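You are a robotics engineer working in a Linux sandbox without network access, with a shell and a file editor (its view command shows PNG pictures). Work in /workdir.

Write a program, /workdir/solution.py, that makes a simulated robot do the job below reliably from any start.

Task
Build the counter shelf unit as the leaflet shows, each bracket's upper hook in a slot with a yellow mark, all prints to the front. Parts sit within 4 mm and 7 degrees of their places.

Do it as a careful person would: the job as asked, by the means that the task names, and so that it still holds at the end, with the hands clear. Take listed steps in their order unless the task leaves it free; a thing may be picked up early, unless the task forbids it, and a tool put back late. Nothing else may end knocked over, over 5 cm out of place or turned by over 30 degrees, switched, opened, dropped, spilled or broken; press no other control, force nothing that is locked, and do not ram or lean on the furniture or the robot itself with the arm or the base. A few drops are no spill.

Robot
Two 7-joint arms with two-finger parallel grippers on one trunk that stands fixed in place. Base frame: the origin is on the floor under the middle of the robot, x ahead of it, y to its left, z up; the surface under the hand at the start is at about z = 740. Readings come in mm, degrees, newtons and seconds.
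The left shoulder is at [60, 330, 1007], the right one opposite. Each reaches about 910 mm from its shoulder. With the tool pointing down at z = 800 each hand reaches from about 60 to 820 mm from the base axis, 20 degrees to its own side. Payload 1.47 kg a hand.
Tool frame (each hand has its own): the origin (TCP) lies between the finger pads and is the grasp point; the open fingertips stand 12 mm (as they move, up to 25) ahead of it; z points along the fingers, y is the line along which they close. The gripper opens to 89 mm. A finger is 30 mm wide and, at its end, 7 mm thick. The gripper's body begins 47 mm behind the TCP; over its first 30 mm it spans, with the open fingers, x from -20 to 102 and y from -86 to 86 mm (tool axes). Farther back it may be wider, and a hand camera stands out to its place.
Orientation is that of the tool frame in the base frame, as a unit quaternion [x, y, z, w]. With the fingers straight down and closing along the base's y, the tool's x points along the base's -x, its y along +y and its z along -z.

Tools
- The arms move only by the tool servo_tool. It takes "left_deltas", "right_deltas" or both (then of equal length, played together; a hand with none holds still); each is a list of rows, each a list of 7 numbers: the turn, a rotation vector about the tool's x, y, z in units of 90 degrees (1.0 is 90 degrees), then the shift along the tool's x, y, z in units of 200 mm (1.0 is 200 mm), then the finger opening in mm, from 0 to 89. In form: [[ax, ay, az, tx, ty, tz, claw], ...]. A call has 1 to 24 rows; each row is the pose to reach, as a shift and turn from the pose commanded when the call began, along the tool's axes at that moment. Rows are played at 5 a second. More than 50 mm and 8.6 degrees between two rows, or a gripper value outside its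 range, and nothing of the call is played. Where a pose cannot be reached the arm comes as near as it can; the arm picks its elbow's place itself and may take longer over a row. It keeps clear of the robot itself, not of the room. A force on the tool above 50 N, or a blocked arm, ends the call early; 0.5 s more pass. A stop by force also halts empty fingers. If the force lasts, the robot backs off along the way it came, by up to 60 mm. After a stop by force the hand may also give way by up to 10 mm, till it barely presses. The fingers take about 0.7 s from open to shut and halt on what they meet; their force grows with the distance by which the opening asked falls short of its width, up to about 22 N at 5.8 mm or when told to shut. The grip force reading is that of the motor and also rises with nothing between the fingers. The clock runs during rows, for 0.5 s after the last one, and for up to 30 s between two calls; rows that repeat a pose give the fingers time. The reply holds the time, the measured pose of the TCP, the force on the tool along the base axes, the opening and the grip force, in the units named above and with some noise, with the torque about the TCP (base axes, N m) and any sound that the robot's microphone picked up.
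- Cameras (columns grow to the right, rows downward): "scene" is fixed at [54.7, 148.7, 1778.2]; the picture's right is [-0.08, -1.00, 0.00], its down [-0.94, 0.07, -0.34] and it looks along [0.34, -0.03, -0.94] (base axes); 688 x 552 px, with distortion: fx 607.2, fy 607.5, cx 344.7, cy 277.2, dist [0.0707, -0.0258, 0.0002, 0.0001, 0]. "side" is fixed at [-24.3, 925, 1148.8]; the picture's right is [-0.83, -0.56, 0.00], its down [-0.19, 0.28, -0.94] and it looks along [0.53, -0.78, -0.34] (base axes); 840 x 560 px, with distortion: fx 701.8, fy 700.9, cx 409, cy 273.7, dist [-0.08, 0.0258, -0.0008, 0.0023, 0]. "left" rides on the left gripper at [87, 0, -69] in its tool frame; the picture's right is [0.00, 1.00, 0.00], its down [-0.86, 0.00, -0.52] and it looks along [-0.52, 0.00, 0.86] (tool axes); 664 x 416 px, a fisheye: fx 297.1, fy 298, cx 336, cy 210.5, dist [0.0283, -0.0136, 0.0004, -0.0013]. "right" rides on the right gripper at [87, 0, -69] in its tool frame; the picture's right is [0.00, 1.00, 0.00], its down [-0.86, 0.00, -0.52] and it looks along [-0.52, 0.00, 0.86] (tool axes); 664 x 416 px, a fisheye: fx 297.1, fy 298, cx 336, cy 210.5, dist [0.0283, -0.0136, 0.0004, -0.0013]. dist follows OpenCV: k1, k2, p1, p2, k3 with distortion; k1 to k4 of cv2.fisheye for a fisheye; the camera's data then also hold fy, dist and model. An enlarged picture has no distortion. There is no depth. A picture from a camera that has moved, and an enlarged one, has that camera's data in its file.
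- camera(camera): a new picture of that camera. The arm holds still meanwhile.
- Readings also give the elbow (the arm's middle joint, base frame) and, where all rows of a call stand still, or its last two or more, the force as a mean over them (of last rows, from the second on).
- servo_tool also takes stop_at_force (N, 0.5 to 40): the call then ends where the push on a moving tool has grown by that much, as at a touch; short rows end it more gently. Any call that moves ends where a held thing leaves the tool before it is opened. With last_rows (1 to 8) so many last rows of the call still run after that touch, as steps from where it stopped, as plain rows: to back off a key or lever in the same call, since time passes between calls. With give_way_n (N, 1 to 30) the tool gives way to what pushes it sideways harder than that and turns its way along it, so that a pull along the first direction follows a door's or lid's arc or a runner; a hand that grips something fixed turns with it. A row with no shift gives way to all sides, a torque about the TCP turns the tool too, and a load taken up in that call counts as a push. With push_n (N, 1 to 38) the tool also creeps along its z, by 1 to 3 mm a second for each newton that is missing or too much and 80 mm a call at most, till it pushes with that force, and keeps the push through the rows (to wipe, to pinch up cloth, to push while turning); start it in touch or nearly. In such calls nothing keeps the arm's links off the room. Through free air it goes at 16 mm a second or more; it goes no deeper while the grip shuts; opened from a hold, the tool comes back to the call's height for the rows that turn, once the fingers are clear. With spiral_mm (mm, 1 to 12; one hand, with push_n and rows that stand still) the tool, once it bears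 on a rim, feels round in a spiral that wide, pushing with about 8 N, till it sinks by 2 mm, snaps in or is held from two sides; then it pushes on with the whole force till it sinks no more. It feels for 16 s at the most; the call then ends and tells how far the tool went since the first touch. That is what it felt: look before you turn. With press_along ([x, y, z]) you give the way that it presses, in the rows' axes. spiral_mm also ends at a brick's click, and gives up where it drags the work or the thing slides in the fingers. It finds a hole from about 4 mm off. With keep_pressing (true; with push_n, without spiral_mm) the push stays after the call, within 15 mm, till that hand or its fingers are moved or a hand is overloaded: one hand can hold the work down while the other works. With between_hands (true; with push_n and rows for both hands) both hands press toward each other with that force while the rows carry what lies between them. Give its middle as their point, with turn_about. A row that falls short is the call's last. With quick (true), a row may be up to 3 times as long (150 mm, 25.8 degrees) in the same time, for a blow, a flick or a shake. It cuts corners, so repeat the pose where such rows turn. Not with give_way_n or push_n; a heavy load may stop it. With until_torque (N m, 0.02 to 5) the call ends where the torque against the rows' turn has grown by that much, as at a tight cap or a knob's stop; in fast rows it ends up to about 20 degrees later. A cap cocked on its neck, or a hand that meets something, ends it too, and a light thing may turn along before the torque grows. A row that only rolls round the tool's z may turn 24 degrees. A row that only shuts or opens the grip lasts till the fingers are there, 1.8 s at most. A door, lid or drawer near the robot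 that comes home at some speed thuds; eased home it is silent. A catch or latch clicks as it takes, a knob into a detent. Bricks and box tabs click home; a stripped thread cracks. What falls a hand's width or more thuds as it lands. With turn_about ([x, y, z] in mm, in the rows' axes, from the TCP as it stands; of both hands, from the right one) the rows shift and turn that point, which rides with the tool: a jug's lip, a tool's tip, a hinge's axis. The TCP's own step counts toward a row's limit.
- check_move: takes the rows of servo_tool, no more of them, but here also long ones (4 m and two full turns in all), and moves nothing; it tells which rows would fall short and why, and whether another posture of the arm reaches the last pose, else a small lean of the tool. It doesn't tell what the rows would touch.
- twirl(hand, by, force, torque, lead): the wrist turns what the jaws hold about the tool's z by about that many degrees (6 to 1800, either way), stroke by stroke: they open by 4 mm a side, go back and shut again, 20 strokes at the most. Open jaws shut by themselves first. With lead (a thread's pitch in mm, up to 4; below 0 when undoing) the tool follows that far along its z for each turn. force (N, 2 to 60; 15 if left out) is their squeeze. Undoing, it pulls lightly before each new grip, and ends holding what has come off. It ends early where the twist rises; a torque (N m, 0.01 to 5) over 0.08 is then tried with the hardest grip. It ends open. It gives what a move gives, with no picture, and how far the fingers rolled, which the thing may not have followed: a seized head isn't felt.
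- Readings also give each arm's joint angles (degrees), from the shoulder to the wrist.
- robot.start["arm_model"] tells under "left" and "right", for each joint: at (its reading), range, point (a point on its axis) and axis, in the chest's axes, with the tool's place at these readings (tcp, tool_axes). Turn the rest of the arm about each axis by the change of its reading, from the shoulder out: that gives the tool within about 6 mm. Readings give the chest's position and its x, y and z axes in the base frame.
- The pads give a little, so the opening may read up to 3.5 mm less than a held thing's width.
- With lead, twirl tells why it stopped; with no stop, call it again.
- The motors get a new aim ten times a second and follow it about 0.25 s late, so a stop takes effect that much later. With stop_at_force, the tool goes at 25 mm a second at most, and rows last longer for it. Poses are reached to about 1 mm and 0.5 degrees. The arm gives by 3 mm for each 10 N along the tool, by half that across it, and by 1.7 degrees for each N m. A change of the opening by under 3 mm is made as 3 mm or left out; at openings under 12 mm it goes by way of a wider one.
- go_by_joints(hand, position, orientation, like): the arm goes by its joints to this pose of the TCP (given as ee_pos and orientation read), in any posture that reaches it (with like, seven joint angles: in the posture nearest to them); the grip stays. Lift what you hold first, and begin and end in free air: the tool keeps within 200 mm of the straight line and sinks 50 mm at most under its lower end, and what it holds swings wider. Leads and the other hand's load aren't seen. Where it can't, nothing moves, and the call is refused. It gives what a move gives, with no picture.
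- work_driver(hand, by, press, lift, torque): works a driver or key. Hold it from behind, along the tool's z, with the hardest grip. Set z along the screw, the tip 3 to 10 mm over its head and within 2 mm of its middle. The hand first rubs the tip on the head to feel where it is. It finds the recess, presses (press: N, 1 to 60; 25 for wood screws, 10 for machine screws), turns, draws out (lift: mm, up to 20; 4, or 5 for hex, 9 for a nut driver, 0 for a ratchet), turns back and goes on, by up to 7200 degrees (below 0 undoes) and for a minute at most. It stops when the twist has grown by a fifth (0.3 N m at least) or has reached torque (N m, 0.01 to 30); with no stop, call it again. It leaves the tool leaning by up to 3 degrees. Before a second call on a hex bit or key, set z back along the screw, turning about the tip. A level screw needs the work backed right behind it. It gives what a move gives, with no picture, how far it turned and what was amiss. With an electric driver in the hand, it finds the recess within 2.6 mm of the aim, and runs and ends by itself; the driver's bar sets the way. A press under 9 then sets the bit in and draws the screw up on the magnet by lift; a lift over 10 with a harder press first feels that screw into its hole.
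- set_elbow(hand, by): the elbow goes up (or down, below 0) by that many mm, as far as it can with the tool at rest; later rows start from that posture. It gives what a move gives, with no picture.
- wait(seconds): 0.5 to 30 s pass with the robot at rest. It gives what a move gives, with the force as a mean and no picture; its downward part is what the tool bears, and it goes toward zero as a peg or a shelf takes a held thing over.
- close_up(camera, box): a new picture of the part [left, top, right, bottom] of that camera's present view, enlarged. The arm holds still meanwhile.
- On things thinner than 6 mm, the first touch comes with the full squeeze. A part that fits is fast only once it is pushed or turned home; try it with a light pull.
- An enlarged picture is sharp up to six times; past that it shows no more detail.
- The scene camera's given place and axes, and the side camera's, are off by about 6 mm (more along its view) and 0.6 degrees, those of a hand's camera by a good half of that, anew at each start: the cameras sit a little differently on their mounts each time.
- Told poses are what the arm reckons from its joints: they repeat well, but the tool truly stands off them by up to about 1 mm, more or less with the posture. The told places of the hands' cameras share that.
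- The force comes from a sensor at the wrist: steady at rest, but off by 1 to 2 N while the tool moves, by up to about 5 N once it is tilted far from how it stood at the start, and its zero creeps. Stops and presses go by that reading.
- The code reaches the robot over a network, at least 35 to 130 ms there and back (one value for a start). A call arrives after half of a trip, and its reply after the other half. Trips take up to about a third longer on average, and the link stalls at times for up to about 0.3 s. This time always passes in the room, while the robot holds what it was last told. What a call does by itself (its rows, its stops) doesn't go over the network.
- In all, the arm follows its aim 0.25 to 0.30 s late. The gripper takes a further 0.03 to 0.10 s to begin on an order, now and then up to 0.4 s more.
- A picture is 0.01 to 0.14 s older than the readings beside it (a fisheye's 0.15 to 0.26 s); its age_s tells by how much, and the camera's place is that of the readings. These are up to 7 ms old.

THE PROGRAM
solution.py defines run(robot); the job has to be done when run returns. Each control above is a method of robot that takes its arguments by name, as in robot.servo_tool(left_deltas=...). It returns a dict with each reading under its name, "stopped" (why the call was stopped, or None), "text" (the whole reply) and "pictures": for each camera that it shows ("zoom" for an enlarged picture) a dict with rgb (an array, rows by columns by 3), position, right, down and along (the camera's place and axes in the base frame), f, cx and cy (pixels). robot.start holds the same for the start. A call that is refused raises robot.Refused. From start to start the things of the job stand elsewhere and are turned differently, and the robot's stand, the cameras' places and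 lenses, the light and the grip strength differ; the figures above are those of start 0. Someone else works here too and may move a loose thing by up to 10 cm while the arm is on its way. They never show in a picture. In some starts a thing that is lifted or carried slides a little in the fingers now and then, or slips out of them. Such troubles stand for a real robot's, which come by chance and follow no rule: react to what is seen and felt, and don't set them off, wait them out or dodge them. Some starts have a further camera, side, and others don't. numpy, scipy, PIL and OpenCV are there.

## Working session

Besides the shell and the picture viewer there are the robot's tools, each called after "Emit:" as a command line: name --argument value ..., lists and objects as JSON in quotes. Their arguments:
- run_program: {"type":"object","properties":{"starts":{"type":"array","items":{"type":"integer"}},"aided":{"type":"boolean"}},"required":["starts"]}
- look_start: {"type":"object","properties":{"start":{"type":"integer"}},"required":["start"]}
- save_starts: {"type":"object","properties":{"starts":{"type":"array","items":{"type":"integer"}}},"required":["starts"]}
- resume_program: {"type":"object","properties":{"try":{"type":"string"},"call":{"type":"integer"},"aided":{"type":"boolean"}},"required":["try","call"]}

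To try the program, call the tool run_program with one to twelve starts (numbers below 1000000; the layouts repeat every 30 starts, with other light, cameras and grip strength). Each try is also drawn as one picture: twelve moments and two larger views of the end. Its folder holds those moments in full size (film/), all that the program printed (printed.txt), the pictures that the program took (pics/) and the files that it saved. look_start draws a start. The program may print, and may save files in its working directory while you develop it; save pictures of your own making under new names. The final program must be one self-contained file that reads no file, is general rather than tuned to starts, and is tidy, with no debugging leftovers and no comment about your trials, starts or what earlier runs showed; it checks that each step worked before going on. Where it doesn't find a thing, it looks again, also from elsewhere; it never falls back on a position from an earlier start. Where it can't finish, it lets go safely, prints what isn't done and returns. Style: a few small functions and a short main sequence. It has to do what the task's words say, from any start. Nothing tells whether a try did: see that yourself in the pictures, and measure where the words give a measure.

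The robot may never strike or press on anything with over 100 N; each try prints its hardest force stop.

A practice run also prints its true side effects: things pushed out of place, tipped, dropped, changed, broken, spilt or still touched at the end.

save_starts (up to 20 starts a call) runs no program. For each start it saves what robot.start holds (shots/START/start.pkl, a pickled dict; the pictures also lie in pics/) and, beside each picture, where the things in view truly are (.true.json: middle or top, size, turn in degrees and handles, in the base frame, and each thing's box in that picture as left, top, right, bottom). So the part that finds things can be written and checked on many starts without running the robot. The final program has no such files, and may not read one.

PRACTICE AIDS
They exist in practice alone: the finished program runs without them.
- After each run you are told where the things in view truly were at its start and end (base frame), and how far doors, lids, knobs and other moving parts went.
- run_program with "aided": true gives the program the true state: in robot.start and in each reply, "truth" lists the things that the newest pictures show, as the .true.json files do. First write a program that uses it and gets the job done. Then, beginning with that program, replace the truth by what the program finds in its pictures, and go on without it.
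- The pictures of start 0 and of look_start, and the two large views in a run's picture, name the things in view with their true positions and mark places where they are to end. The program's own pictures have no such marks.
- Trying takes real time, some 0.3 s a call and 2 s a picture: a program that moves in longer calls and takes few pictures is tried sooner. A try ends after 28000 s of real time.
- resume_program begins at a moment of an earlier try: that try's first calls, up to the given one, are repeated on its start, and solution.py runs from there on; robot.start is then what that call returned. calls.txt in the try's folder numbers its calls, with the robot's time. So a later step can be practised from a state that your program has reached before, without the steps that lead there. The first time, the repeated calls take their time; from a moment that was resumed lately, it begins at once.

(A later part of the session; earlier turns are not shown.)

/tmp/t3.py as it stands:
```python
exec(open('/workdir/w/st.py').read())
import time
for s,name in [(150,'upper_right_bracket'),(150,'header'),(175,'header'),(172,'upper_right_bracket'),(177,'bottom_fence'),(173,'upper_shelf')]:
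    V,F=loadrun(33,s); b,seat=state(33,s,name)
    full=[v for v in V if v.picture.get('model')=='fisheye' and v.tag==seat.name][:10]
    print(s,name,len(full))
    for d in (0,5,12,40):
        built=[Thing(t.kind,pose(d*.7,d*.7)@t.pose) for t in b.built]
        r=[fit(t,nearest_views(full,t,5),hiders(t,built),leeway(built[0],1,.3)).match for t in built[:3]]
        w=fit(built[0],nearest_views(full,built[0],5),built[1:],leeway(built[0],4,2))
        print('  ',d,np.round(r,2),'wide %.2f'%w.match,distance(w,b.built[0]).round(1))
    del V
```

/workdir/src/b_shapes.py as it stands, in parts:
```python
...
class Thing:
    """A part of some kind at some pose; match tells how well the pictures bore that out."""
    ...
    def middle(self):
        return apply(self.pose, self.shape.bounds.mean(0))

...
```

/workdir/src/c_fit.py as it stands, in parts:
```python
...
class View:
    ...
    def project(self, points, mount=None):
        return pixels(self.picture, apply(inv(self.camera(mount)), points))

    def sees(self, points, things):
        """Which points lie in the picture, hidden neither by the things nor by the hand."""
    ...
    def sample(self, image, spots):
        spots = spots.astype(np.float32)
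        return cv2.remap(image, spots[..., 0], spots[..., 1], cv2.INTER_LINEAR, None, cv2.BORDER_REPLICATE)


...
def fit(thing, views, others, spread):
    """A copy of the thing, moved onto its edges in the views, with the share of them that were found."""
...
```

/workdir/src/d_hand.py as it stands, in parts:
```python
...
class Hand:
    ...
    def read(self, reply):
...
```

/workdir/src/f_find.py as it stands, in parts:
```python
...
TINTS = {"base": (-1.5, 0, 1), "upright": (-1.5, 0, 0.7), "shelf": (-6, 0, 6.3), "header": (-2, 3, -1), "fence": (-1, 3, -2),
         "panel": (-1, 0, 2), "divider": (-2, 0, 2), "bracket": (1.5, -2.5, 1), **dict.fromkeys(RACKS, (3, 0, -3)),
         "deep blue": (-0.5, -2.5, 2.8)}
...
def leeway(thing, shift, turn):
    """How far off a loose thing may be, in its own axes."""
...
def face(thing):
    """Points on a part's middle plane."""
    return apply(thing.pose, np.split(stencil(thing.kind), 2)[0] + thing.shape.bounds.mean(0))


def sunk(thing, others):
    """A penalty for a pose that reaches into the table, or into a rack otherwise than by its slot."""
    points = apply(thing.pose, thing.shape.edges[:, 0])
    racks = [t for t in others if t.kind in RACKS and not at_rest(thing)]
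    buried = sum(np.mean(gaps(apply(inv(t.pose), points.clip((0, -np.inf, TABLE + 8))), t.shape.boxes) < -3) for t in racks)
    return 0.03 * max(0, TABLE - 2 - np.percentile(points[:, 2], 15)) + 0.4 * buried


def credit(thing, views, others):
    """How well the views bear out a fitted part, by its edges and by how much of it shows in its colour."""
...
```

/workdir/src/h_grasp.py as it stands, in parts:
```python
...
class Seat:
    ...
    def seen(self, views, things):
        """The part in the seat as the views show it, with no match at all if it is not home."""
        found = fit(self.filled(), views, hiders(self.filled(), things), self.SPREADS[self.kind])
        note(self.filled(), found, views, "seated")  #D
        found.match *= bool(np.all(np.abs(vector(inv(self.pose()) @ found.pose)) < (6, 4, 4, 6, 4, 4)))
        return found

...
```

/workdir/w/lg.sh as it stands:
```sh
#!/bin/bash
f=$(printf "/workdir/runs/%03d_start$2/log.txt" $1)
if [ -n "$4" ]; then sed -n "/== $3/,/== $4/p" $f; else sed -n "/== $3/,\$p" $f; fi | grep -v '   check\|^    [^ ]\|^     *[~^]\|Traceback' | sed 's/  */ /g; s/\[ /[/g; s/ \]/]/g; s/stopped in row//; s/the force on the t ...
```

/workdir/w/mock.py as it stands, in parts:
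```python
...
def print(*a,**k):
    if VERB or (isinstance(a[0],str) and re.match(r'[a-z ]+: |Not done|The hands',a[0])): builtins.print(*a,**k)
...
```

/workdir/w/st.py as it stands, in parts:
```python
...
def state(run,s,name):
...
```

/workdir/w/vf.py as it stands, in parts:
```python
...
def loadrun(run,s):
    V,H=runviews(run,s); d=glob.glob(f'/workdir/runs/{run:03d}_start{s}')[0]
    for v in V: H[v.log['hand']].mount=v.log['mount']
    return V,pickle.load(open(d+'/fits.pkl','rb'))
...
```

```bash
cd /workdir; cat src/c_fit.py; cat w/t3.py; cat w/vf.py | head -60; cat w/rec.py
```

```text
# ---------------------------------------------------------------- pictures and edge fitting

class View:
    """A picture of a hand camera.  Blocks are the poses and boxes of whatever the hands put in its way."""

    def __init__(self, picture, hand, tool, blocks):
        self.picture, self.hand, self.tool, self.blocks = picture, hand, tool, blocks

    def rgb(self):
        return cv2.GaussianBlur(self.picture["rgb"].astype(np.float32), (0, 0), 0.7)

    def camera(self, mount=None):
        """The camera's pose, corrected for how it really sits on the hand."""
        return self.tool @ CAMERA @ pose(*(self.hand.mount if mount is None else mount))

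    def project(self, points, mount=None):
        return pixels(self.picture, apply(inv(self.camera(mount)), points))

    def sees(self, points, things):
        """Which points lie in the picture, hidden neither by the things nor by the hand."""
        camera = self.camera()
        local = apply(inv(camera), points)
        size = np.array(self.picture["rgb"].shape[1::-1])
        spots = pixels(self.picture, local)
        seen = (unit(local)[:, 2] > 0.48) & ((spots > 4) & (spots < size - 5)).all(1)
        for place, boxes in [(t.pose, t.shape.boxes) for t in things] + self.blocks:
            back = inv(place)
            seen[seen] = ~crosses(apply(back, camera[:3, 3]), apply(back, points[seen]), boxes)
        return seen

    def sample(self, image, spots):
        spots = spots.astype(np.float32)
        return cv2.remap(image, spots[..., 0], spots[..., 1], cv2.INTER_LINEAR, None, cv2.BORDER_REPLICATE)


def pixels(lens, local):
    """Where points in the camera's own axes lie in its picture."""
    flat = local[..., :2] / np.maximum(local[..., 2:], 1e-3)
    if lens.get("model") == "fisheye":
        radius = norm(flat, axis=-1, keepdims=True) + 1e-9
        angle = np.arctan(radius)
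        flat = flat / radius * angle * np.polyval([*lens["dist"][::-1], 1], angle ** 2)
    return flat * [lens["f"], lens.get("fy", lens["f"])] + [lens["cx"], lens["cy"]]


def crosses(eye, points, boxes):
    """Whether the line from the eye to each point passes through one of the boxes."""
    enter, leave = 0, 1
    for rays, low, high in zip((points - eye + 1e-9).T, (boxes[:, 0] + 0.15 - eye).T, (boxes[:, 1] - 0.15 - eye).T):
        low, high = low[:, None] / rays, high[:, None] / rays
        enter, leave = np.maximum(enter, np.minimum(low, high)), np.minimum(leave, np.maximum(low, high))
    return (enter < leave).any(0)


class Probe:
    """The edges that a picture shows across the visible edges of a thing's model."""

    def __init__(self, view, thing, others, spread):
        ends = apply(thing.pose, thing.shape.edges)
        seen = view.sees(ends.mean(1), [thing, *others])
        span = np.diff(view.project(ends), axis=1)[:, 0]
        keep = np.flatnonzero(seen & (norm(span, axis=1) > 0.8))
        keep = keep[np.linspace(0, len(keep) - 1, min(len(keep), 500)).astype(int)]
        self.view, self.count, self.points = view, len(keep), thing.shape.edges[keep].mean(1)
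        self.normals = unit(span[keep]) @ [[0, 1], [-1, 0]]
        self.spots = view.project(apply(thing.pose, self.points))
        self.slopes = np.stack([self.moved(thing.pose @ pose(*step)) for step in np.eye(6) * 0.1], 1) * 10
        if self.count:
            self.scale = np.median(norm(self.slopes[:, :3], axis=1))
            self.reach = int(np.clip(2.8 * norm(self.slopes * spread, axis=1).max(), 8, 150))
            self.find_edges(span[keep])

    def moved(self, place):
        """How far each model point moves across its edge, in pixels."""
        return ((self.view.project(apply(place, self.points)) - self.spots) * self.normals).sum(1)

    def find_edges(self, span):
        steps = np.arange(-self.reach - 2, self.reach + 3)[:, None]
        lines = self.spots[:, None] + steps * self.normals[:, None]
        along = unit(span) * np.clip(norm(span, axis=1), 6, 16)[:, None]
        rgb = np.stack([self.view.sample(self.view.rgb, lines + k * along[:, None]) for k in np.linspace(-0.5, 0.5, 5)])
        change = rgb[:, :, 2:] - rgb[:, :, :-2]
        change = (norm(change.mean(0), axis=-1) - 0.5 * norm(change.std(0), axis=-1)).clip(0)
        before, here, after = change[:, :-2], change[:, 1:-1], change[:, 2:]
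        contrast = here / (rgb.mean((0, 3))[:, 2:-2] + 30)
        peak = (here > before) & (here >= after) & (contrast > 0.012)
        self.strength = np.where(peak, contrast / (contrast + 0.08), 0).astype(np.float32)
        self.offset = steps[2:-2, 0] + np.where(peak, (after - before) / (2 * (2 * here - before - after) + 1e-9), 0)

    def score(self, steps, slack):
        """For each of many small steps of the thing, how well its edges then lie on the picture's."""
        width = max(0.8, slack * self.scale)
        near = self.strength.copy()
        for k in range(1, min(int(2.5 * width) + 1, self.reach)):
            faded = self.strength * np.exp(-0.5 * (k / width) ** 2)
            near[:, k:] = np.maximum(near[:, k:], faded[:, :-k])
            near[:, :-k] = np.maximum(near[:, :-k], faded[:, k:])
        near -= 0.7 * cv2.blur(near, (int(10 * width) | 1, 1))
        columns = np.float32(self.slopes) @ np.float32(steps.T) + np.float32(self.reach)
        rows = np.repeat(np.arange(self.count, dtype=np.float32)[:, None], len(steps), 1)
        return np.float32(self.share) @ cv2.remap(near, columns, rows, cv2.INTER_NEAREST, None, cv2.BORDER_REPLICATE)

    def nearest(self, expected, slack):
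        """The offset of the edge that best answers each model point, and its weight."""
        width = max(0.9, slack * self.scale)
        merit = self.strength * np.exp(-0.5 * ((self.offset - expected[:, None]) / width) ** 2)
        best = np.arange(self.count), merit.argmax(1)
        return self.offset[best], merit[best]


def weigh(probes, spread):
    """Share out the say among the model points: more to those that few others can stand in for."""
    slopes = np.vstack([p.slopes / p.scale for p in probes]) * spread
    leverage = (slopes @ inv(slopes.T @ slopes + 2 * np.eye(6)) * slopes).sum(1)
    shares = np.minimum(leverage, 0.2) + 2 / len(leverage)
    for p, share in zip(probes, np.split(shares / shares.sum(), np.cumsum([p.count for p in probes]))):
        p.share = share


def search(probes, prior, spread):
    """The step of the thing, within about the spread of the prior step, that suits the pictures best."""
    slopes = np.vstack([p.slopes * spread / p.scale * np.sqrt(p.share)[:, None] for p in probes])
    _, sway, axes = np.linalg.svd(slopes, full_matrices=False)
    expected = axes @ (prior / spread)
    steps, slack = RANDOM.normal(size=(2000, 6)) + expected, max(0.25 * sway[0], 0.8)
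    steps[:100] = 0
    while True:
        merit = sum(p.score(steps @ axes * spread, slack) for p in probes) - 0.004 * ((steps - expected) ** 2).sum(1)
        best = steps[np.argsort(-merit)[:50]]
        if slack < 0.2:
            return best[0] @ axes * spread
        dice = RANDOM.random((1000, 6))
        noise = np.where(dice < 0.08, 1.3, (dice < 0.4) * np.minimum(slack / (sway + 1e-6), 0.5))
        steps = np.vstack([best, np.repeat(best, 20, 0) + RANDOM.normal(size=(1000, 6)) * noise])
        slack *= 0.75


def settle(probes, prior, spread):
    """Least squares on the nearest edges; prior is the step that leads back to the expected state."""
    step = np.zeros(len(spread))
    for slack in (0.6, 0.5, 0.4, 0.3, 0.3, 0.3):
        matrix, right = np.diag(spread ** -2.0), prior / spread ** 2
        for p in probes:
            offset, weight = p.nearest(p.slopes @ step, slack)
            weight = 0.15 * weight / (0.5 + 0.4 * p.scale) ** 2
            matrix, right = matrix + (p.slopes.T * weight) @ p.slopes, right + p.slopes.T @ (weight * offset)
        step = np.linalg.solve(matrix, right)
    return step


def fit(thing, views, others, spread):
    """A copy of the thing, moved onto its edges in the views, with the share of them that were found."""
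    spread = np.maximum(np.array(spread, float), 1e-3)
    found = Thing(thing.kind, thing.pose)
    for method, reach in ((search, spread), (search, spread), (settle, spread.clip(0, 0.5)), (settle, spread.clip(0, 0.5))):
        probes = [p for p in (Probe(view, found, others, reach) for view in views) if p.count >= 6]
        if not probes:
            return found
        weigh(probes, spread)
        step = method(probes, vector(inv(found.pose) @ thing.pose), spread)
        found.pose = found.pose @ pose(*step)
    found.match = float(sum(p.nearest(p.slopes @ step, 0.4)[1] @ p.share for p in probes))
    return found


def calibrate(hand, base, views, others):
    """Fit the seat of a hand's camera together with the pose of the base, which lies level on the table."""
    level = pose(*base.pose[:2, 3], TABLE, rz=heading(base.pose[:2, 0]))
    points, state = apply(inv(base.pose), base.corners()), np.zeros(12)
    spread = np.array([10, 10, 1, 0.1, 0.1, 3, 3.5, 3.5, 4, 0.35, 0.35, 0.35])

    def misfit(state):
        corners = apply(level @ pose(*state[:6]), points)
        errors = [(view.project(corners, state[6:]) - spot) / view.picture["f"] / 0.004 for view, spot in zip(views, spots)]
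        return np.r_[np.ravel([e / np.sqrt(1 + norm(e) / 2) for e in errors]), state / spread]

    base.pose = level
    for shift, turn, tries in ((12, 1.0, 3), (5, 0.7, 2), (2, 0.4, 1)):
        fits = [[fit(base, [view], others, (shift, shift, 0.4 * shift, 0.4, 0.4, turn)) for _ in range(tries)] for view in views]
        spots = [view.project(max(found, key=lambda t: t.match).corners()) for view, found in zip(views, fits)]
        state = least_squares(misfit, state).x
        base.pose, hand.mount = level @ pose(*state[:6]), state[6:]
"""t3.py run:start:seat_name:firstview:count[:gone kind] : offline count_parts on recorded recovery views"""
exec(open('/workdir/w/st.py').read())
import time
def note(*a): pass
for spec in sys.argv[1:]:
    r,s,name,first,n=spec.split(':')[:5]; r,s,first,n=int(r),int(s),int(first),int(n)
    NMAX=first+n; V,F=loadrun(r,s); b,seat=state(r,s,name); b0,_=state(r,s,'left_upright')
    for v in V: v.hand.mount=b.hands[v.hand.name=='right'].mount
    b.outset=V[:10],b0.things(); print('=====',spec); t0=time.process_time()
    count_parts(b,V[first:first+n]); print('cpu %.0f'%(time.process_time()-t0))
"""vf.py run start fitidx,fitidx.. [scale] : draws fits"""
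exec(open('/workdir/w/dev.py').read())
def loadrun(run,s):
    V,H=runviews(run,s); d=glob.glob(f'/workdir/runs/{run:03d}_start{s}')[0]
    for v in V: H[v.log['hand']].mount=v.log['mount']
    return V,pickle.load(open(d+'/fits.pkl','rb'))
def show(V,F,idx,out='pics/vf.png',cols=3,scale=.8,which='after'):
    ims=[]
    for k in idx:
        f=F[k]; t=Thing(f['kind'],f[which]); o=hiders(t,[Thing(*x) for x in f['things']])
        for i in f['views']:
            v=V[i]; v.tool=f['tools'][f['views'].index(i)] if 'tools' in f else v.tool
            im=draw(v,[t],o,gain=1.5)
            cv2.putText(im,'%d v%d %s %.2f'%(k,i,f['kind'],f['match']),(5,18),0,.6,(0,255,255),2); ims.append(im)
    grid(ims,out,cols,scale)
if __name__=='__main__':
    V,F=loadrun(int(sys.argv[1]),int(sys.argv[2]))
    if len(sys.argv)<4:
        for k,f in enumerate(F): print(k,f['seat'],f['tag'],f['kind'],'%.2f'%f['match'],f['views'])
    else: show(V,F,[int(k) for k in sys.argv[3].split(',')],scale=float(sys.argv[4]) if len(sys.argv)>4 else .8)

# ---- dev recorder
import pickle as _pk, time as _tm, builtins as _bi, traceback as _tb
def print(*a,**k):
    with open('log.txt','a') as f: _bi.print(*a,**k,file=f)
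np.set_printoptions(precision=2,suppress=True,linewidth=200)
_LOG=[]; _TRUTH=[None]; _TAG=['']; _FITS=[]; _B=[None]
_look0=Hand.look
def _look(self,at=None):
    v=_look0(self,at); v.index=len(_LOG)
    _LOG.append(dict(pic={k:x for k,x in v.picture.items() if k!='rgb'},hand=self.name,tool=v.tool,opening=self.opening,blocks=list(v.blocks),mload=(self.mate.load.kind,self.mate.pose@self.mate.load.pose) if self.mate.load else None,mount=self.mount.copy(),joints=self.joints,tag=_TAG[0],truth=_TRUTH[0],load=(self.load.kind,self.load.pose) if self.load else None,call=SPY.n))
    _pk.dump(_LOG,open('views.pkl','wb')); return v
Hand.look=_look
def note(thing,found,views,tag=''):
    print('  fit',tag,thing.kind,'%.2f'%found.match,vector(inv(thing.pose)@found.pose),'v',[v.index for v in views])
    _FITS.append(dict(kind=thing.kind,before=thing.pose,after=found.pose,match=found.match,views=[v.index for v in views],tools=[v.tool for v in views],tag=tag,seat=_TAG[0],things=[(t.kind,t.pose) for t in _B[0].things() if t is not thing]))
    _pk.dump(_FITS,open('fits.pkl','wb'))
def begin(bench): _B[0]=bench; _TAG[0]='survey'
def mark(bench,seat):
    _TAG[0]=seat.name
    if seat.name=='left upright': print([(t.kind[:3],round(t.match,2)) for t in bench.things()],[h.mount for h in bench.hands])
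    print('==',seat.name,'call',SPY.n,'t',SPY.time,'cpu %.0f'%_tm.process_time())
    st=lambda L:[(t.kind,t.pose,t.inspected,t.marks) for t in L]
    _pk.dump(dict(call=SPY.n,start=dict(arm_model=SPY.start['arm_model'],pictures={h.name:{k:x for k,x in h.lens.items() if k!='rgb'} for h in bench.hands}),loose=st(bench.loose),built=st(bench.built),fixed=st(bench.fixed),area=bench.area,hands=[(h.mount,h.claw) for h in bench.hands]),open('state_%s.pkl'%seat.name.replace(' ','_'),'wb'))
class _Spy:
    def __init__(s,r): s.r=r; s.start=r.start; s.Refused=r.Refused; s.n=0; s.time=0
    def __getattr__(s,k):
        f=getattr(s.r,k)
        def g(**kw):
            r=f(**kw); s.n+=1; s.kw=kw; s.time=r.get('time',s.time); s.last=r
            if r.get('truth'): _TRUTH[0]=r['truth']
            if r.get('stopped'): print('   [%d] stop: %s'%(s.n,r['stopped'][:80]))
            return r
        return g
_run0=run
def run(robot):
    global SPY
    SPY=_Spy(robot); t=_tm.time(); c=_tm.process_time()
    _pk.dump(robot.start.get('truth'),open('truth.pkl','wb'))
    try: _run0(SPY)
    except Exception as e: print(_tb.format_exc()[-900:]); _bi.print('EXC',_TAG[0],repr(e)[:150])
    finally: print('calls',SPY.n,'sim',SPY.time,'real %.0f cpu %.0f'%(_tm.time()-t,_tm.process_time()-c))
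cv2.setNumThreads(1)
try:
    import ctypes as _ct
        _d=_ct.CDLL(_l)
        for _n in ('openblas_set_num_threads','scipy_openblas_set_num_threads64_','scipy_openblas_set_num_threads','openblas_set_num_threads64_'):
            if hasattr(_d,_n): getattr(_d,_n)(1)
except Exception: pass
```

```bash
cd /workdir; head -12 runs/043_start268/log.txt | cut -c1-900; w/lg.sh 43 268 "upper fence" | head -70 | cut -c1-260
```

```text
  unwind right [-143.2, 12.6, 112.3, 86.5, -12.8, 93.1, 7.1] [ 15.  -7. -52.  87.  -6.  92.   2.]
[('pla', 0.35, 530, 146, 748), ('sma', 0.35, 764, 401, 751), ('hol', 0.44, 648, -126, 750), ('she', 0.55, 668, 398, 757), ('she', 0.53, 512, 408, 758), ('pan', 0.63, 674, -144, 795), ('pan', 0.56, 618, -144, 794), ('fen', 0.52, 482, -148, 761), ('fen', 0.5, 527, -145, 760), ('fen', 0.47, 566, -144, 762), ('div', 0.55, 511, 246, 764), ('div', 0.47, 520, 61, 764), ('div', 0.51, 515, 183, 764), ('div', 0.49, 523, 122, 764), ('bra', 0.55, 504, 213, 765), ('bra', 0.54, 506, 152, 766), ('bra', 0.52, 510, 28, 765), ('bra', 0.5, 509, 91, 765), ('hea', 0.53, 826, 382, 777), ('upr', 0.53, 852, -178, 857), ('upr', 0.53, 826, 130, 856), ('bas', 0.54, 709, 116, 763)] {}
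[('sma', 0.63, 518, 135, 751), ('hol', 0.56, 766, 397, 748), ('she', 0.56, 669, 397, 756), ('she', 0.55, 507, 407, 756), ('pan', 0.6, 673, -146, 794), ('pan', 0.61, 618, -147, 794), ('fen', 0.58, 482, -148, 761), ('fen', 0.5, 527, -149, 761), ('fen', 0.5, 565, -149, 762), ('div', 0.54, 511, 245, 764), ('div', 0.51, 515, 183, 764), ('div', 0.5, 520, 59, 764), ('div', 0.5, 516, 121, 764), ('bra', 0.54, 510, 27, 765), ('bra', 0.54, 502, 212, 764), ('bra', 0.52, 507, 151, 764), ('bra', 0.49, 509, 89, 764), ('hea', 0.56, 825, 382, 776), ('upr', 0.59, 853, -178, 856), ('upr', 0.57, 827, 130, 856), ('bas', 0.54, 710, 114, 761), ('lea', 0.52, 966, 146, 873)] {}
[('sma', 0.63), ('hol', 0.56), ('she', 0.56), ('she', 0.55), ('pan', 0.6), ('pan', 0.61), ('fen', 0.58), ('fen', 0.5), ('fen', 0.5), ('div', 0.54), ('div', 0.51), ('div', 0.5), ('div', 0.5), ('bra', 0.54), ('bra', 0.54), ('bra', 0.52), ('bra', 0.49), ('hea', 0.56), ('upr', 0.59), ('upr', 0.57), ('bas', 0.54), ('lea', 0.54)] [array([ 0.57, -4.87,  1.2 , -0.43,  0.02, -0.08]), array([ 1.51,  0.23,  0.01, -0.08,  0.13, -0.19])]
== left upright call 88 t 145.9 cpu 64
  fit  base 0.70 [-0.14 -0.79  0.54 -0.06  0.15 -0.13] v [18, 19]
  fit  base 0.74 [ 0.35 -0.09  0.35  0.01  0.06  0.02] v [20]
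  gripped 9.9 [-0.1  0.1  0.3] [-0.27  0.    0.54  0.    0.15 -0.  ]
  dragged [-50  30   0] [603.7 135.5 791.2] [ 8.3 -6.  -1.8] 9.9
  base [709.59 140.01 739.31  -0.06   0.05 -84.06]
 plan right 36.7 [ -0.   -20.44 208.79 -90.73 -90.73 -52.38] 60 0.0
  inspect upright [(0.74, 0.3), (0.36, -0.28), (0.73, 0.0), (0.37, -0.3)]
== upper fence call 1262 t 1826.8 cpu 214
 plan left 31.0 [2.22 -0. 43.7 -0. -175. -0.] 16 0.0
 inspect fence [(0.51, -0.3), (0.44, 0.17)]
 inspect fence [(0.65, 0.06), (0.65, 0.0), (0.65, 0.0), (0.65, -0.24)]
 fit fence 0.65 [-0.01 -0. -0.01 -0.01 0. 0.] v [203, 204]
 plan right 13.8 [-13.5 0. 29.49 180. 0. 0.] 28 10.988074805258185
 fit fence 0.57 [-0.27 -1.43 -1.58 -3.1 0.12 0.09] v [205, 206]
 fit fence 0.46 [-0.06 0.19 0.02 -0.92 -0.01 0.] v [207]
 [1289] stop:  10 (right hand): F
upper fence: the fingers did not get round the fence
 slide -5.0 None
 slide -5.0 None
 slide -5.0 None
 plan right 14.0 [13.5 -0. 29.49 0. 180. 0.] 28 10.988074805258185
 fit fence 0.50 [1.99 -5.95 3.26 -4.53 -0.1 -0.16] v [208, 209]
 fit fence 0.41 [0.04 0.41 0.16 -2.76 -0.03 0.06] v [210]
upper fence: the fence is not where it was
[('sma', 0.63, 518, 135, 751), ('hol', 0.56, 766, 397, 748), ('fen', 0.5, 552, -149, 767), ('div', 0.54, 511, 245, 764), ('div', 0.51, 515, 183, 764), ('hea', 0.56, 825, 382, 776), ('pla', 0.68, 617, 
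 inspect fence [(0.51, -0.0), (0.56, 0.0), (0.56, 0.0), (0.56, -0.2)]
 inspect fence [(0.54, 0.0), (0.53, -0.06), (0.53, 0.11), (0.54, 0.0)]
 fit fence 0.53 [-0.21 0. 0. 0.03 -0. -0.01] v [221, 222, 223]
 slide -4.7 None
 slide -4.7 None
 slide -4.7 None
 plan left 5.1 [-13.5 -0. 41.49 0. 180. 0.] 23 5.9166556643697925
 fit fence 0.46 [3.38 -3.44 -0.32 9.98 0.21 -0.01] v [224, 225]
 fit fence 0.37 [-0. 0.54 0.15 2.05 -0.03 0.05] v [226]
upper fence: the fence is not where it was
 gone fence 0.5923388563442986 16.908923939631247
 stray fence fence 0.75 0.45 [566. -150. 759.] [578. -145. 772.]
 stray fence fence 0.68 0.53 [562. -146. 765.] [578. -145. 772.]
 stray fence fence 0.61 0.55 [566. -164. 768.] [578. -161. 771.]
 stray fence fence 0.59 0.58 [564. -136. 766.] [547. -136. 778.]
 stray fence fence 0.57 0.44 [568. -137. 767.] [578. -136. 774.]
 stray fence fence 0.54 0.51 [565. -168. 760.] [554. -173. 752.]
 stray fence fence 0.47 0.40 [566. -180. 768.] [578. -182. 771.]
 stray fence fence 0.46 0.44 [565. -180. 764.] [577. -181. 764.]
[('sma', 0.63, 518, 135, 751), ('hol', 0.56, 766, 397, 748), ('div', 0.54, 511, 245, 764), ('div', 0.51, 515, 183, 764), ('hea', 0.56, 825, 382, 776), ('pla', 0.68, 617, -146, 749), ('fen', 0.53, 578,
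 inspect fence [(0.31, 0.0), (0.31, -0.3), (0.31, -0.3), (0.31, 0.0)]
 inspect fence [(0.49, -0.27), (0.48, 0.0), (0.49, 0.0), (0.49, -0.26)]
 fit fence 0.49 [-0.02 0. 0. 0. -0. -0.] v [237, 238, 239]
 slide -6.5 None
 slide -6.5 None
 slide -6.5 None
 plan left 9.1 [7.5 22.52 15. -0. -127.28 127.28] 42 0.0
 unwind right [112.4, 4.6, -156.2, 87.1, 2.1, 91.7, -4.2] [15. -7. -52. 87. -6. 92. 2.]
 short left [-1. 5. -2. -0. 0. -0.] [44.0, 38.2, 8.0, 85.3, -34.8, 45.4, 162.6]
 fit fence 0.50 [0.26 1.89 -0.09 1.82 0.06 0.12] v [240, 241]
 fit fence 0.34 [0.02 -0. 0.14 0.01 0.02 -0.] v [242]
upper fence: the fence is not where it was
[('sma', 0.63, 518, 135, 751), ('hol', 0.56, 766, 397, 748), ('div', 0.54, 511, 245, 764), ('div', 0.51, 515, 183, 764), ('hea', 0.56, 825, 382, 776), ('pla', 0.68, 617, -146, 749), ('fen', 0.53, 577,
 inspect fence [(0.46, 0.0), (0.46, -0.3), (0.46, -0.29), (0.46, 0.0)]
 inspect fence [(0.47, -0.3), (0.47, 0.0), (0.47, 0.0), (0.47, -0.22)]
 fit fence 0.47 [0.03 0. -0. -0. 0. -0.] v [253, 254, 255]
 slide -3.5 None
 slide -3.5 None
 slide -3.5 None
 plan right 9.8 [-49.48 0. -14.63 68.88 0. -166.3] 23 5.9166556643697925
 fit fence 0.39 [-0.03 -0.22 0.45 -0.43 0.35 0.18] v [256, 257]
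upper fence: the fence is not where it was
 gone fence 0.42015985317032745 3.3799593749152814
 stray fence fence 0.71 0.62 [566. -144. 764.] [548. -136. 771.]
 stray fence fence 0.62 0.55 [566. -150. 760.] [575. -146. 766.]
 stray fence fence 0.61 0.50 [566. -135. 764.] [578. -136. 771.]
 stray fence fence 0.56 0.52 [567. -130. 771.] [576. -136. 767.]
 stray fence fence 0.53 0.44 [565. -168. 765.] [560. -173. 758.]
 stray fence fence 0.52 0.46 [567. -154. 766.] [578. -147. 775.]
 stray fence fence 0.50 0.46 [565. -117. 765.] [548. -110. 769.]
 stray fence fence 0.49 0.60 [565. -126. 762.] [546. -136. 776.]
[('sma', 0.63, 518, 135, 751), ('hol', 0.56, 766, 397, 748), ('div', 0.54, 511, 245, 764), ('div', 0.51, 515, 183, 764), ('hea', 0.56, 825, 382, 776), ('pla', 0.68, 617, -146, 749), ('fen', 0.62, 548,
```

```bash
cd /workdir; cat w/st.py w/dev.py | head -90; cat w/res.py
```

```text
__name__='x'
exec(open('/workdir/w/vf.py').read())
class Rb: pass
def state(run,s,name):
    r=Rb(); r.start=pickle.load(open(f'/workdir/shots/{s%30}/start.pkl','rb')); b=Bench(r)
    d=pickle.load(open(f'/workdir/runs/{run:03d}_start{s}/state_{name}.pkl','rb'))
    def mk(L):
        out=[]
        for k,p,i,m in L:
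            t=Thing(k,p); t.inspected,t.marks,t.match=i,m,.6; out.append(t)
        return out
    b.loose,b.built,b.fixed,b.area=mk(d['loose']),mk(d['built']),mk(d['fixed']),d['area']
    for h,(m,c) in zip(b.hands,d['hands']): h.mount,h.claw=m,c
    b.floor=TABLE; it=leaflet(b)
    for t in b.built[1:]+[None]:
        seat=next(it); seat.part=t
    return b,seat
def atfit(run,s,k,name):
    """bench as at the k-th fit; returns bench, seat, fitted thing"""
    b,seat=state(run,s,name); f=pickle.load(open(f'/workdir/runs/{run:03d}_start{s}/fits.pkl','rb'))[k]; b.floor=TABLE
    t=Thing(f['kind'],f['after']); n=len(b.built)+1
    b.loose=[Thing(*x) for x in f['things'][:-n]]+[t]
    for x in b.things(): x.match=.6
    return b,seat,t
"""offline helpers: exec the src files and wrap recorded pictures"""
import sys,glob,json,pickle,re,numpy as np,cv2
np.set_printoptions(precision=2,suppress=True,linewidth=200)
for f in sorted(glob.glob('/workdir/src/*.py')): exec(compile(open(f).read(),f,'exec'))
def loadpic(path):
    p=json.load(open(path[:-4]+'.json')); p['rgb']=cv2.imread(path)[:,:,::-1].copy(); return p
class FakeHand:
    def __init__(s,m=None): s.mount=np.zeros(6) if m is None else np.array(m,float)
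def toldframe(p): return frame(p['position'],[p[k] for k in('right','down','along')])
def oldview(run,n,base,hand,opening=89):
    g=lambda n:loadpic(glob.glob(f'/workdir/runs/{run:03d}_*/pics/{n:03d}_*.png')[0])
    return View(g(n),hand,toldframe(g(base))@inv(CAMERA),opening)
def draw(view,things,others=(),scale=1,gain=1.0,hand=False):
    im=view.picture['rgb'][:,:,::-1].astype(float); im=(255*(im/255)**(1/gain)).astype(np.uint8)
    im=cv2.resize(im,None,fx=scale,fy=scale,interpolation=cv2.INTER_CUBIC)
    for t in things:
        e=apply(t.pose,t.shape.edges).mean(1); s=view.sees(e,[*things,*others]); uv=(view.project(e[s])+.5)*scale-.5
        for u,v in uv: cv2.circle(im,(int(u*16),int(v*16)),int(12*max(1,scale**.5)),(255,0,255) if t.kind in('header',) else (0,255,0),-1,cv2.LINE_AA,4)
    if hand:
        for b in view.blocks[0][1]:
            for a,c in wires(*b.T):
                uv=(view.project(apply(view.tool,np.linspace(a,c,12)))+.5)*scale-.5
                cv2.polylines(im,[np.clip(uv,-5000,5000).astype(np.int32)],False,(0,255,255),1)
    return im
def grid(ims,out,cols=3,scale=1):
    h=max(i.shape[0] for i in ims); w=max(i.shape[1] for i in ims); rows=(len(ims)+cols-1)//cols
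    M=np.zeros((rows*h,cols*w,3),np.uint8)
    for k,i in enumerate(ims): M[k//cols*h:k//cols*h+i.shape[0],k%cols*w:k%cols*w+i.shape[1]]=i
    cv2.imwrite(out,cv2.resize(M,None,fx=scale,fy=scale,interpolation=cv2.INTER_AREA))
def runviews(run,start=None,use='tcp'):
    d=glob.glob(f'/workdir/runs/{run:03d}_start{"*" if start is None else start}')[0]
    L=pickle.load(open(d+'/views.pkl','rb')); files=[f for f in sorted(glob.glob(d+'/pics/*.png'),key=lambda f:int(f.split('/')[-1].split('_')[0])) if not f.split('/')[-1].startswith('000_')]
    H={'left':FakeHand(),'right':FakeHand()}; out=[]
    for l,f in list(zip(L,files))[:globals().get("NMAX")]:
        p=dict(l['pic']); p['rgb']=cv2.imread(f)[:,:,::-1].copy(); H[l['hand']].name=l['hand']
        v=View(p,H[l['hand']],l['tool'],l.get('blocks') or [(l['tool'],finger_boxes(l['opening']))]); v.log=l; v.tag=l['tag']; v.file=f
        if use=='cam': v.tool=toldframe(p)@inv(CAMERA)
        out.append(v)
    return out,H
"""res.py RUN START seat_name [xN] : dev build that resumes at the mark of that seat"""
import sys,pickle,glob,base64,zlib,numpy as np,subprocess
run,s,name=int(sys.argv[1]),int(sys.argv[2]),sys.argv[3]; D=f'/workdir/runs/{run:03d}_start{s}'
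d=pickle.load(open(f'{D}/state_{name}.pkl','rb'))
if 'start' not in d:
    st=pickle.load(open(f'/workdir/shots/{s%30}/start.pkl','rb')); V=pickle.load(open(D+'/views.pkl','rb'))
    d['start']=dict(arm_model=st['arm_model'],pictures={h:next(v['pic'] for v in V if v['hand']==h) for h in('left','right')})
if len(sys.argv)>6:
    f=pickle.load(open(D+'/fits.pkl','rb'))[int(sys.argv[6])]; V=pickle.load(open(D+'/views.pkl','rb')); n=len(d['built'])+1
    d['loose']=[(k,p,False,np.zeros(8)) for k,p in f['things'][:-n]]+[(f['kind'],f['after'],True,np.zeros(8))]
    v=V[f['views'][-1]]; d['call']=v['call']-1; d['hands']=[(m,89.0) for m,c in d['hands']]
def plain(x):
    if isinstance(x,np.ndarray): return ('A',x.tolist())
    if isinstance(x,np.generic): return x.item()
    if isinstance(x,dict): return {k:plain(v) for k,v in x.items()}
    if isinstance(x,(list,tuple)): return [plain(v) for v in x]
    return x
src=''.join(open(f).read() for f in sorted(glob.glob('/workdir/src/*.py')))
src+=f'''
_STATE={plain(d)!r}
def _un(x):
    if isinstance(x,tuple): return np.array(x[1])
    if isinstance(x,dict): return {{k:_un(v) for k,v in x.items()}}
    if isinstance(x,list): return [_un(v) for v in x]
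    return x
def restore(robot):
    d=_un(_STATE); st=dict(robot.start); st.update(d['start']); robot.n=d['call']
    for p in st['pictures'].values(): p['rgb']=np.zeros((416,664,3),np.uint8)
    st['stopped']=None; robot.start=st; b=Bench(robot)
    def mk(L):
        out=[]
        for k,p,i,m in L:
            t=Thing(k,p); t.inspected,t.marks,t.match=i,m,.6; out.append(t)
        return out
    b.loose,b.built,b.fixed,b.area=mk(d['loose']),mk(d['built']),mk(d['fixed']),d['area']
    for h,(m,c) in zip(b.hands,d['hands']): h.mount,h.claw=m,c
    b.floor=TABLE; begin(b); it=leaflet(b)
    import pickle,glob
    L=pickle.load(open({D!r}+'/views.pkl','rb'))[:10]; files=[f for f in sorted(glob.glob({D!r}+'/pics/*.png'),key=lambda f:int(f.split('/')[-1].split('_')[0])) if '/000_' not in f]
    d0=pickle.load(open({D!r}+'/state_left_upright.pkl','rb'))
    b.outset=[View(dict(l['pic'],rgb=cv2.imread(f)[:,:,::-1].copy()),b.hands[l['hand']=='right'],l['tool'],l['blocks']) for l,f in zip(L,files)],mk(d0['loose']+d0['built']+d0['fixed'])
    for t in b.built[1:]+[None]:
        seat=next(it); seat.part=t
    return b,seat,it
UNTIL={sys.argv[5].replace('_',' ') if len(sys.argv)>5 and sys.argv[5]!='-' else None!r}
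def run(robot):
    bench,seat,rest=restore(robot)
    for seat in itertools.chain([seat],rest):
        if seat.name==UNTIL: break
        mark(bench,seat); fill(bench,seat)
    else:
        for hand in bench.hands: bench.park(hand)
'''
if len(sys.argv)>4 and sys.argv[4]!='-': src+=open(f'/workdir/w/{sys.argv[4]}.py').read()
open('/workdir/solution.py','w').write(src+open('/workdir/w/rec.py').read()); compile(open('/workdir/solution.py').read(),'s','exec')
print('resume',D.split('/')[-1],'call',d['call'])
```

```bash
cd /workdir; cat > /tmp/t268.py <<'EOF'
exec(open('/workdir/w/st.py').read())
def note(*a): pass
NMAX=275
V,F=loadrun(43,268); b,seat=state(43,268,'upper_fence')
for v in V: v.hand.mount=b.hands[v.hand.name=='right'].mount
true=[t for t in b.loose if t.kind=='fence'][0]
def stats(t,views,others):
    points=face(t); seen=np.array([v.sees(points,others) for v in views])
    colours=np.log(np.vstack([v.sample(v.rgb,v.project(points[None])) for v in views])+6)
    tint=np.tanh(colours@TINTS[t.kind]-0.5).clip(0)
    return 'match %.2f credit %.2f seen %.2f tint %.2f sunk %.2f'%(t.match,credit(t,views,others),seen.mean(),tint[seen].mean(),sunk(t,others))
rack=None
for k,f in enumerate(F):
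    if f['seat']=='upper fence' and f['kind']=='fence' and max(f['views'])<275:
        views=[V[i] for i in f['views']]; others=[Thing(*x) for x in f['things']]
        t=Thing('fence',f['after']); t.match=f['match']
        r=fit(true,views,others,leeway(true,4,2))
        print(k,f['views'],'\n   got ',stats(t,views,others),t.middle().round(),'\n   rest',stats(r,views,others),r.middle().round(), [x[0][:3] for x in f['things'] if 'rack' in x[0]])
EOF
OMP_NUM_THREADS=1 python3 /tmp/t268.py
```

```text
176 [203, 204] 
   got  match 0.65 credit 0.94 seen 0.99 tint 0.83 sunk 0.00 [ 554. -147.  763.] 
   rest match 0.44 credit 0.76 seen 1.00 tint 0.90 sunk 0.00 [ 564. -147.  762.] ['sma', 'bra', 'bra', 'bra', 'bra']
177 [205, 206] 
   got  match 0.57 credit 0.83 seen 1.00 tint 0.73 sunk 0.00 [ 553. -147.  762.] 
   rest match 0.53 credit 0.87 seen 1.00 tint 0.96 sunk 0.00 [ 564. -148.  762.] ['sma', 'bra', 'bra', 'bra', 'bra']
178 [207] 
   got  match 0.46 credit 0.46 seen 0.00 tint nan sunk 0.00 [ 553. -147.  762.] 
   rest match 0.55 credit 0.78 seen 0.74 tint 0.90 sunk 0.00 [ 563. -149.  762.] ['sma', 'bra', 'bra', 'bra', 'bra']
179 [208, 209] 
   got  match 0.50 credit 0.69 seen 1.00 tint 0.53 sunk 0.00 [ 552. -149.  767.] 
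   rest match 0.58 credit 0.91 seen 1.00 tint 0.96 sunk 0.00 [ 565. -147.  761.] ['sma', 'bra', 'bra', 'bra', 'bra']
180 [210] 
   got  match 0.41 credit 0.42 seen 0.02 tint 1.00 sunk 0.00 [ 553. -149.  767.] 
   rest match 0.46 credit 0.74 seen 0.83 tint 0.96 sunk 0.00 [ 562. -152.  762.] ['sma', 'bra', 'bra', 'bra', 'bra']
181 [221, 222, 223] 
   got  match 0.53 credit 0.70 seen 1.00 tint 0.47 sunk 0.00 [ 549. -152.  782.] 
   rest match 0.66 credit 0.86 seen 0.59 tint 0.94 sunk 0.00 [ 565. -147.  761.] ['sma', 'pla', 'bra', 'bra', 'bra', 'bra']
182 [224, 225] 
   got  match 0.46 credit 0.55 seen 1.00 tint 0.27 sunk 0.00 [ 553. -148.  787.] 
   rest match 0.75 credit 0.96 seen 0.62 tint 0.95 sunk 0.00 [ 564. -147.  761.] ['sma', 'pla', 'bra', 'bra', 'bra', 'bra']
183 [226] 
   got  match 0.37 credit 0.37 seen 0.00 tint nan sunk 0.00 [ 553. -148.  787.] 
   rest match 0.70 credit 0.70 seen 0.01 tint 0.05 sunk 0.00 [ 564. -157.  762.] ['sma', 'pla', 'bra', 'bra', 'bra', 'bra']
184 [237, 238, 239] 
   got  match 0.49 credit 0.67 seen 1.00 tint 0.54 sunk 0.00 [ 577. -151.  781.] 
   rest match 0.67 credit 0.87 seen 0.59 tint 0.95 sunk 0.00 [ 565. -147.  761.] ['sma', 'pla', 'bra', 'bra', 'bra', 'bra']
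185 [240, 241] 
   got  match 0.50 credit 0.59 seen 0.80 tint 0.30 sunk 0.00 [ 577. -152.  782.] 
   rest match 0.80 credit 1.01 seen 0.62 tint 0.96 sunk 0.00 [ 564. -147.  761.] ['sma', 'pla', 'bra', 'bra', 'bra', 'bra']
186 [242] 
   got  match 0.34 credit 0.34 seen 0.00 tint nan sunk 0.00 [ 577. -152.  782.] 
   rest match 0.81 credit 1.00 seen 0.57 tint 0.94 sunk 0.00 [ 564. -147.  762.] ['sma', 'pla', 'bra', 'bra', 'bra', 'bra']
187 [253, 254, 255] 
   got  match 0.47 credit 0.63 seen 1.00 tint 0.45 sunk 0.00 [ 577. -146.  781.] 
   rest match 0.67 credit 0.87 seen 0.59 tint 0.96 sunk 0.00 [ 565. -147.  761.] ['sma', 'pla', 'bra', 'bra', 'bra', 'bra']
188 [256, 257] 
   got  match 0.39 credit 0.62 seen 0.73 tint 0.80 sunk 0.00 [ 577. -146.  781.] 
   rest match 0.61 credit 0.79 seen 0.51 tint 0.98 sunk 0.00 [ 565. -147.  761.] ['sma', 'pla', 'bra', 'bra', 'bra', 'bra']
189 [268, 269, 270] 
   got  match 0.54 credit 0.71 seen 1.00 tint 0.48 sunk 0.00 [ 549. -146.  770.] 
   rest match 0.68 credit 0.88 seen 0.59 tint 0.97 sunk 0.00 [ 565. -147.  761.] ['sma', 'pla', 'bra', 'bra', 'bra', 'bra']
190 [271, 272] 
   got  match 0.46 credit 0.60 seen 0.71 tint 0.55 sunk 0.00 [ 549. -146.  772.] 
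   rest match 0.76 credit 0.94 seen 0.54 tint 0.98 sunk 0.00 [ 565. -147.  761.] ['sma', 'pla', 'bra', 'bra', 'bra', 'bra']
191 [273] 
   got  match 0.35 credit 0.35 seen 0.00 tint nan sunk 0.00 [ 549. -146.  772.] 
   rest match 0.71 credit 0.78 seen 0.20 tint 1.00 sunk 0.00 [ 565. -147.  762.] ['sma', 'pla', 'bra', 'bra', 'bra', 'bra']/tmp/t268.py:11: RuntimeWarning: Mean of empty slice.
  return 'match %.2f credit %.2f seen %.2f tint %.2f sunk %.2f'%(t.match,credit(t,views,others),seen.mean(),tint[seen].mean(),sunk(t,others))
numpy/_core/_methods.py:144: RuntimeWarning: invalid value encountered in scalar divide
  ret = ret.dtype.type(ret / rcount)
```

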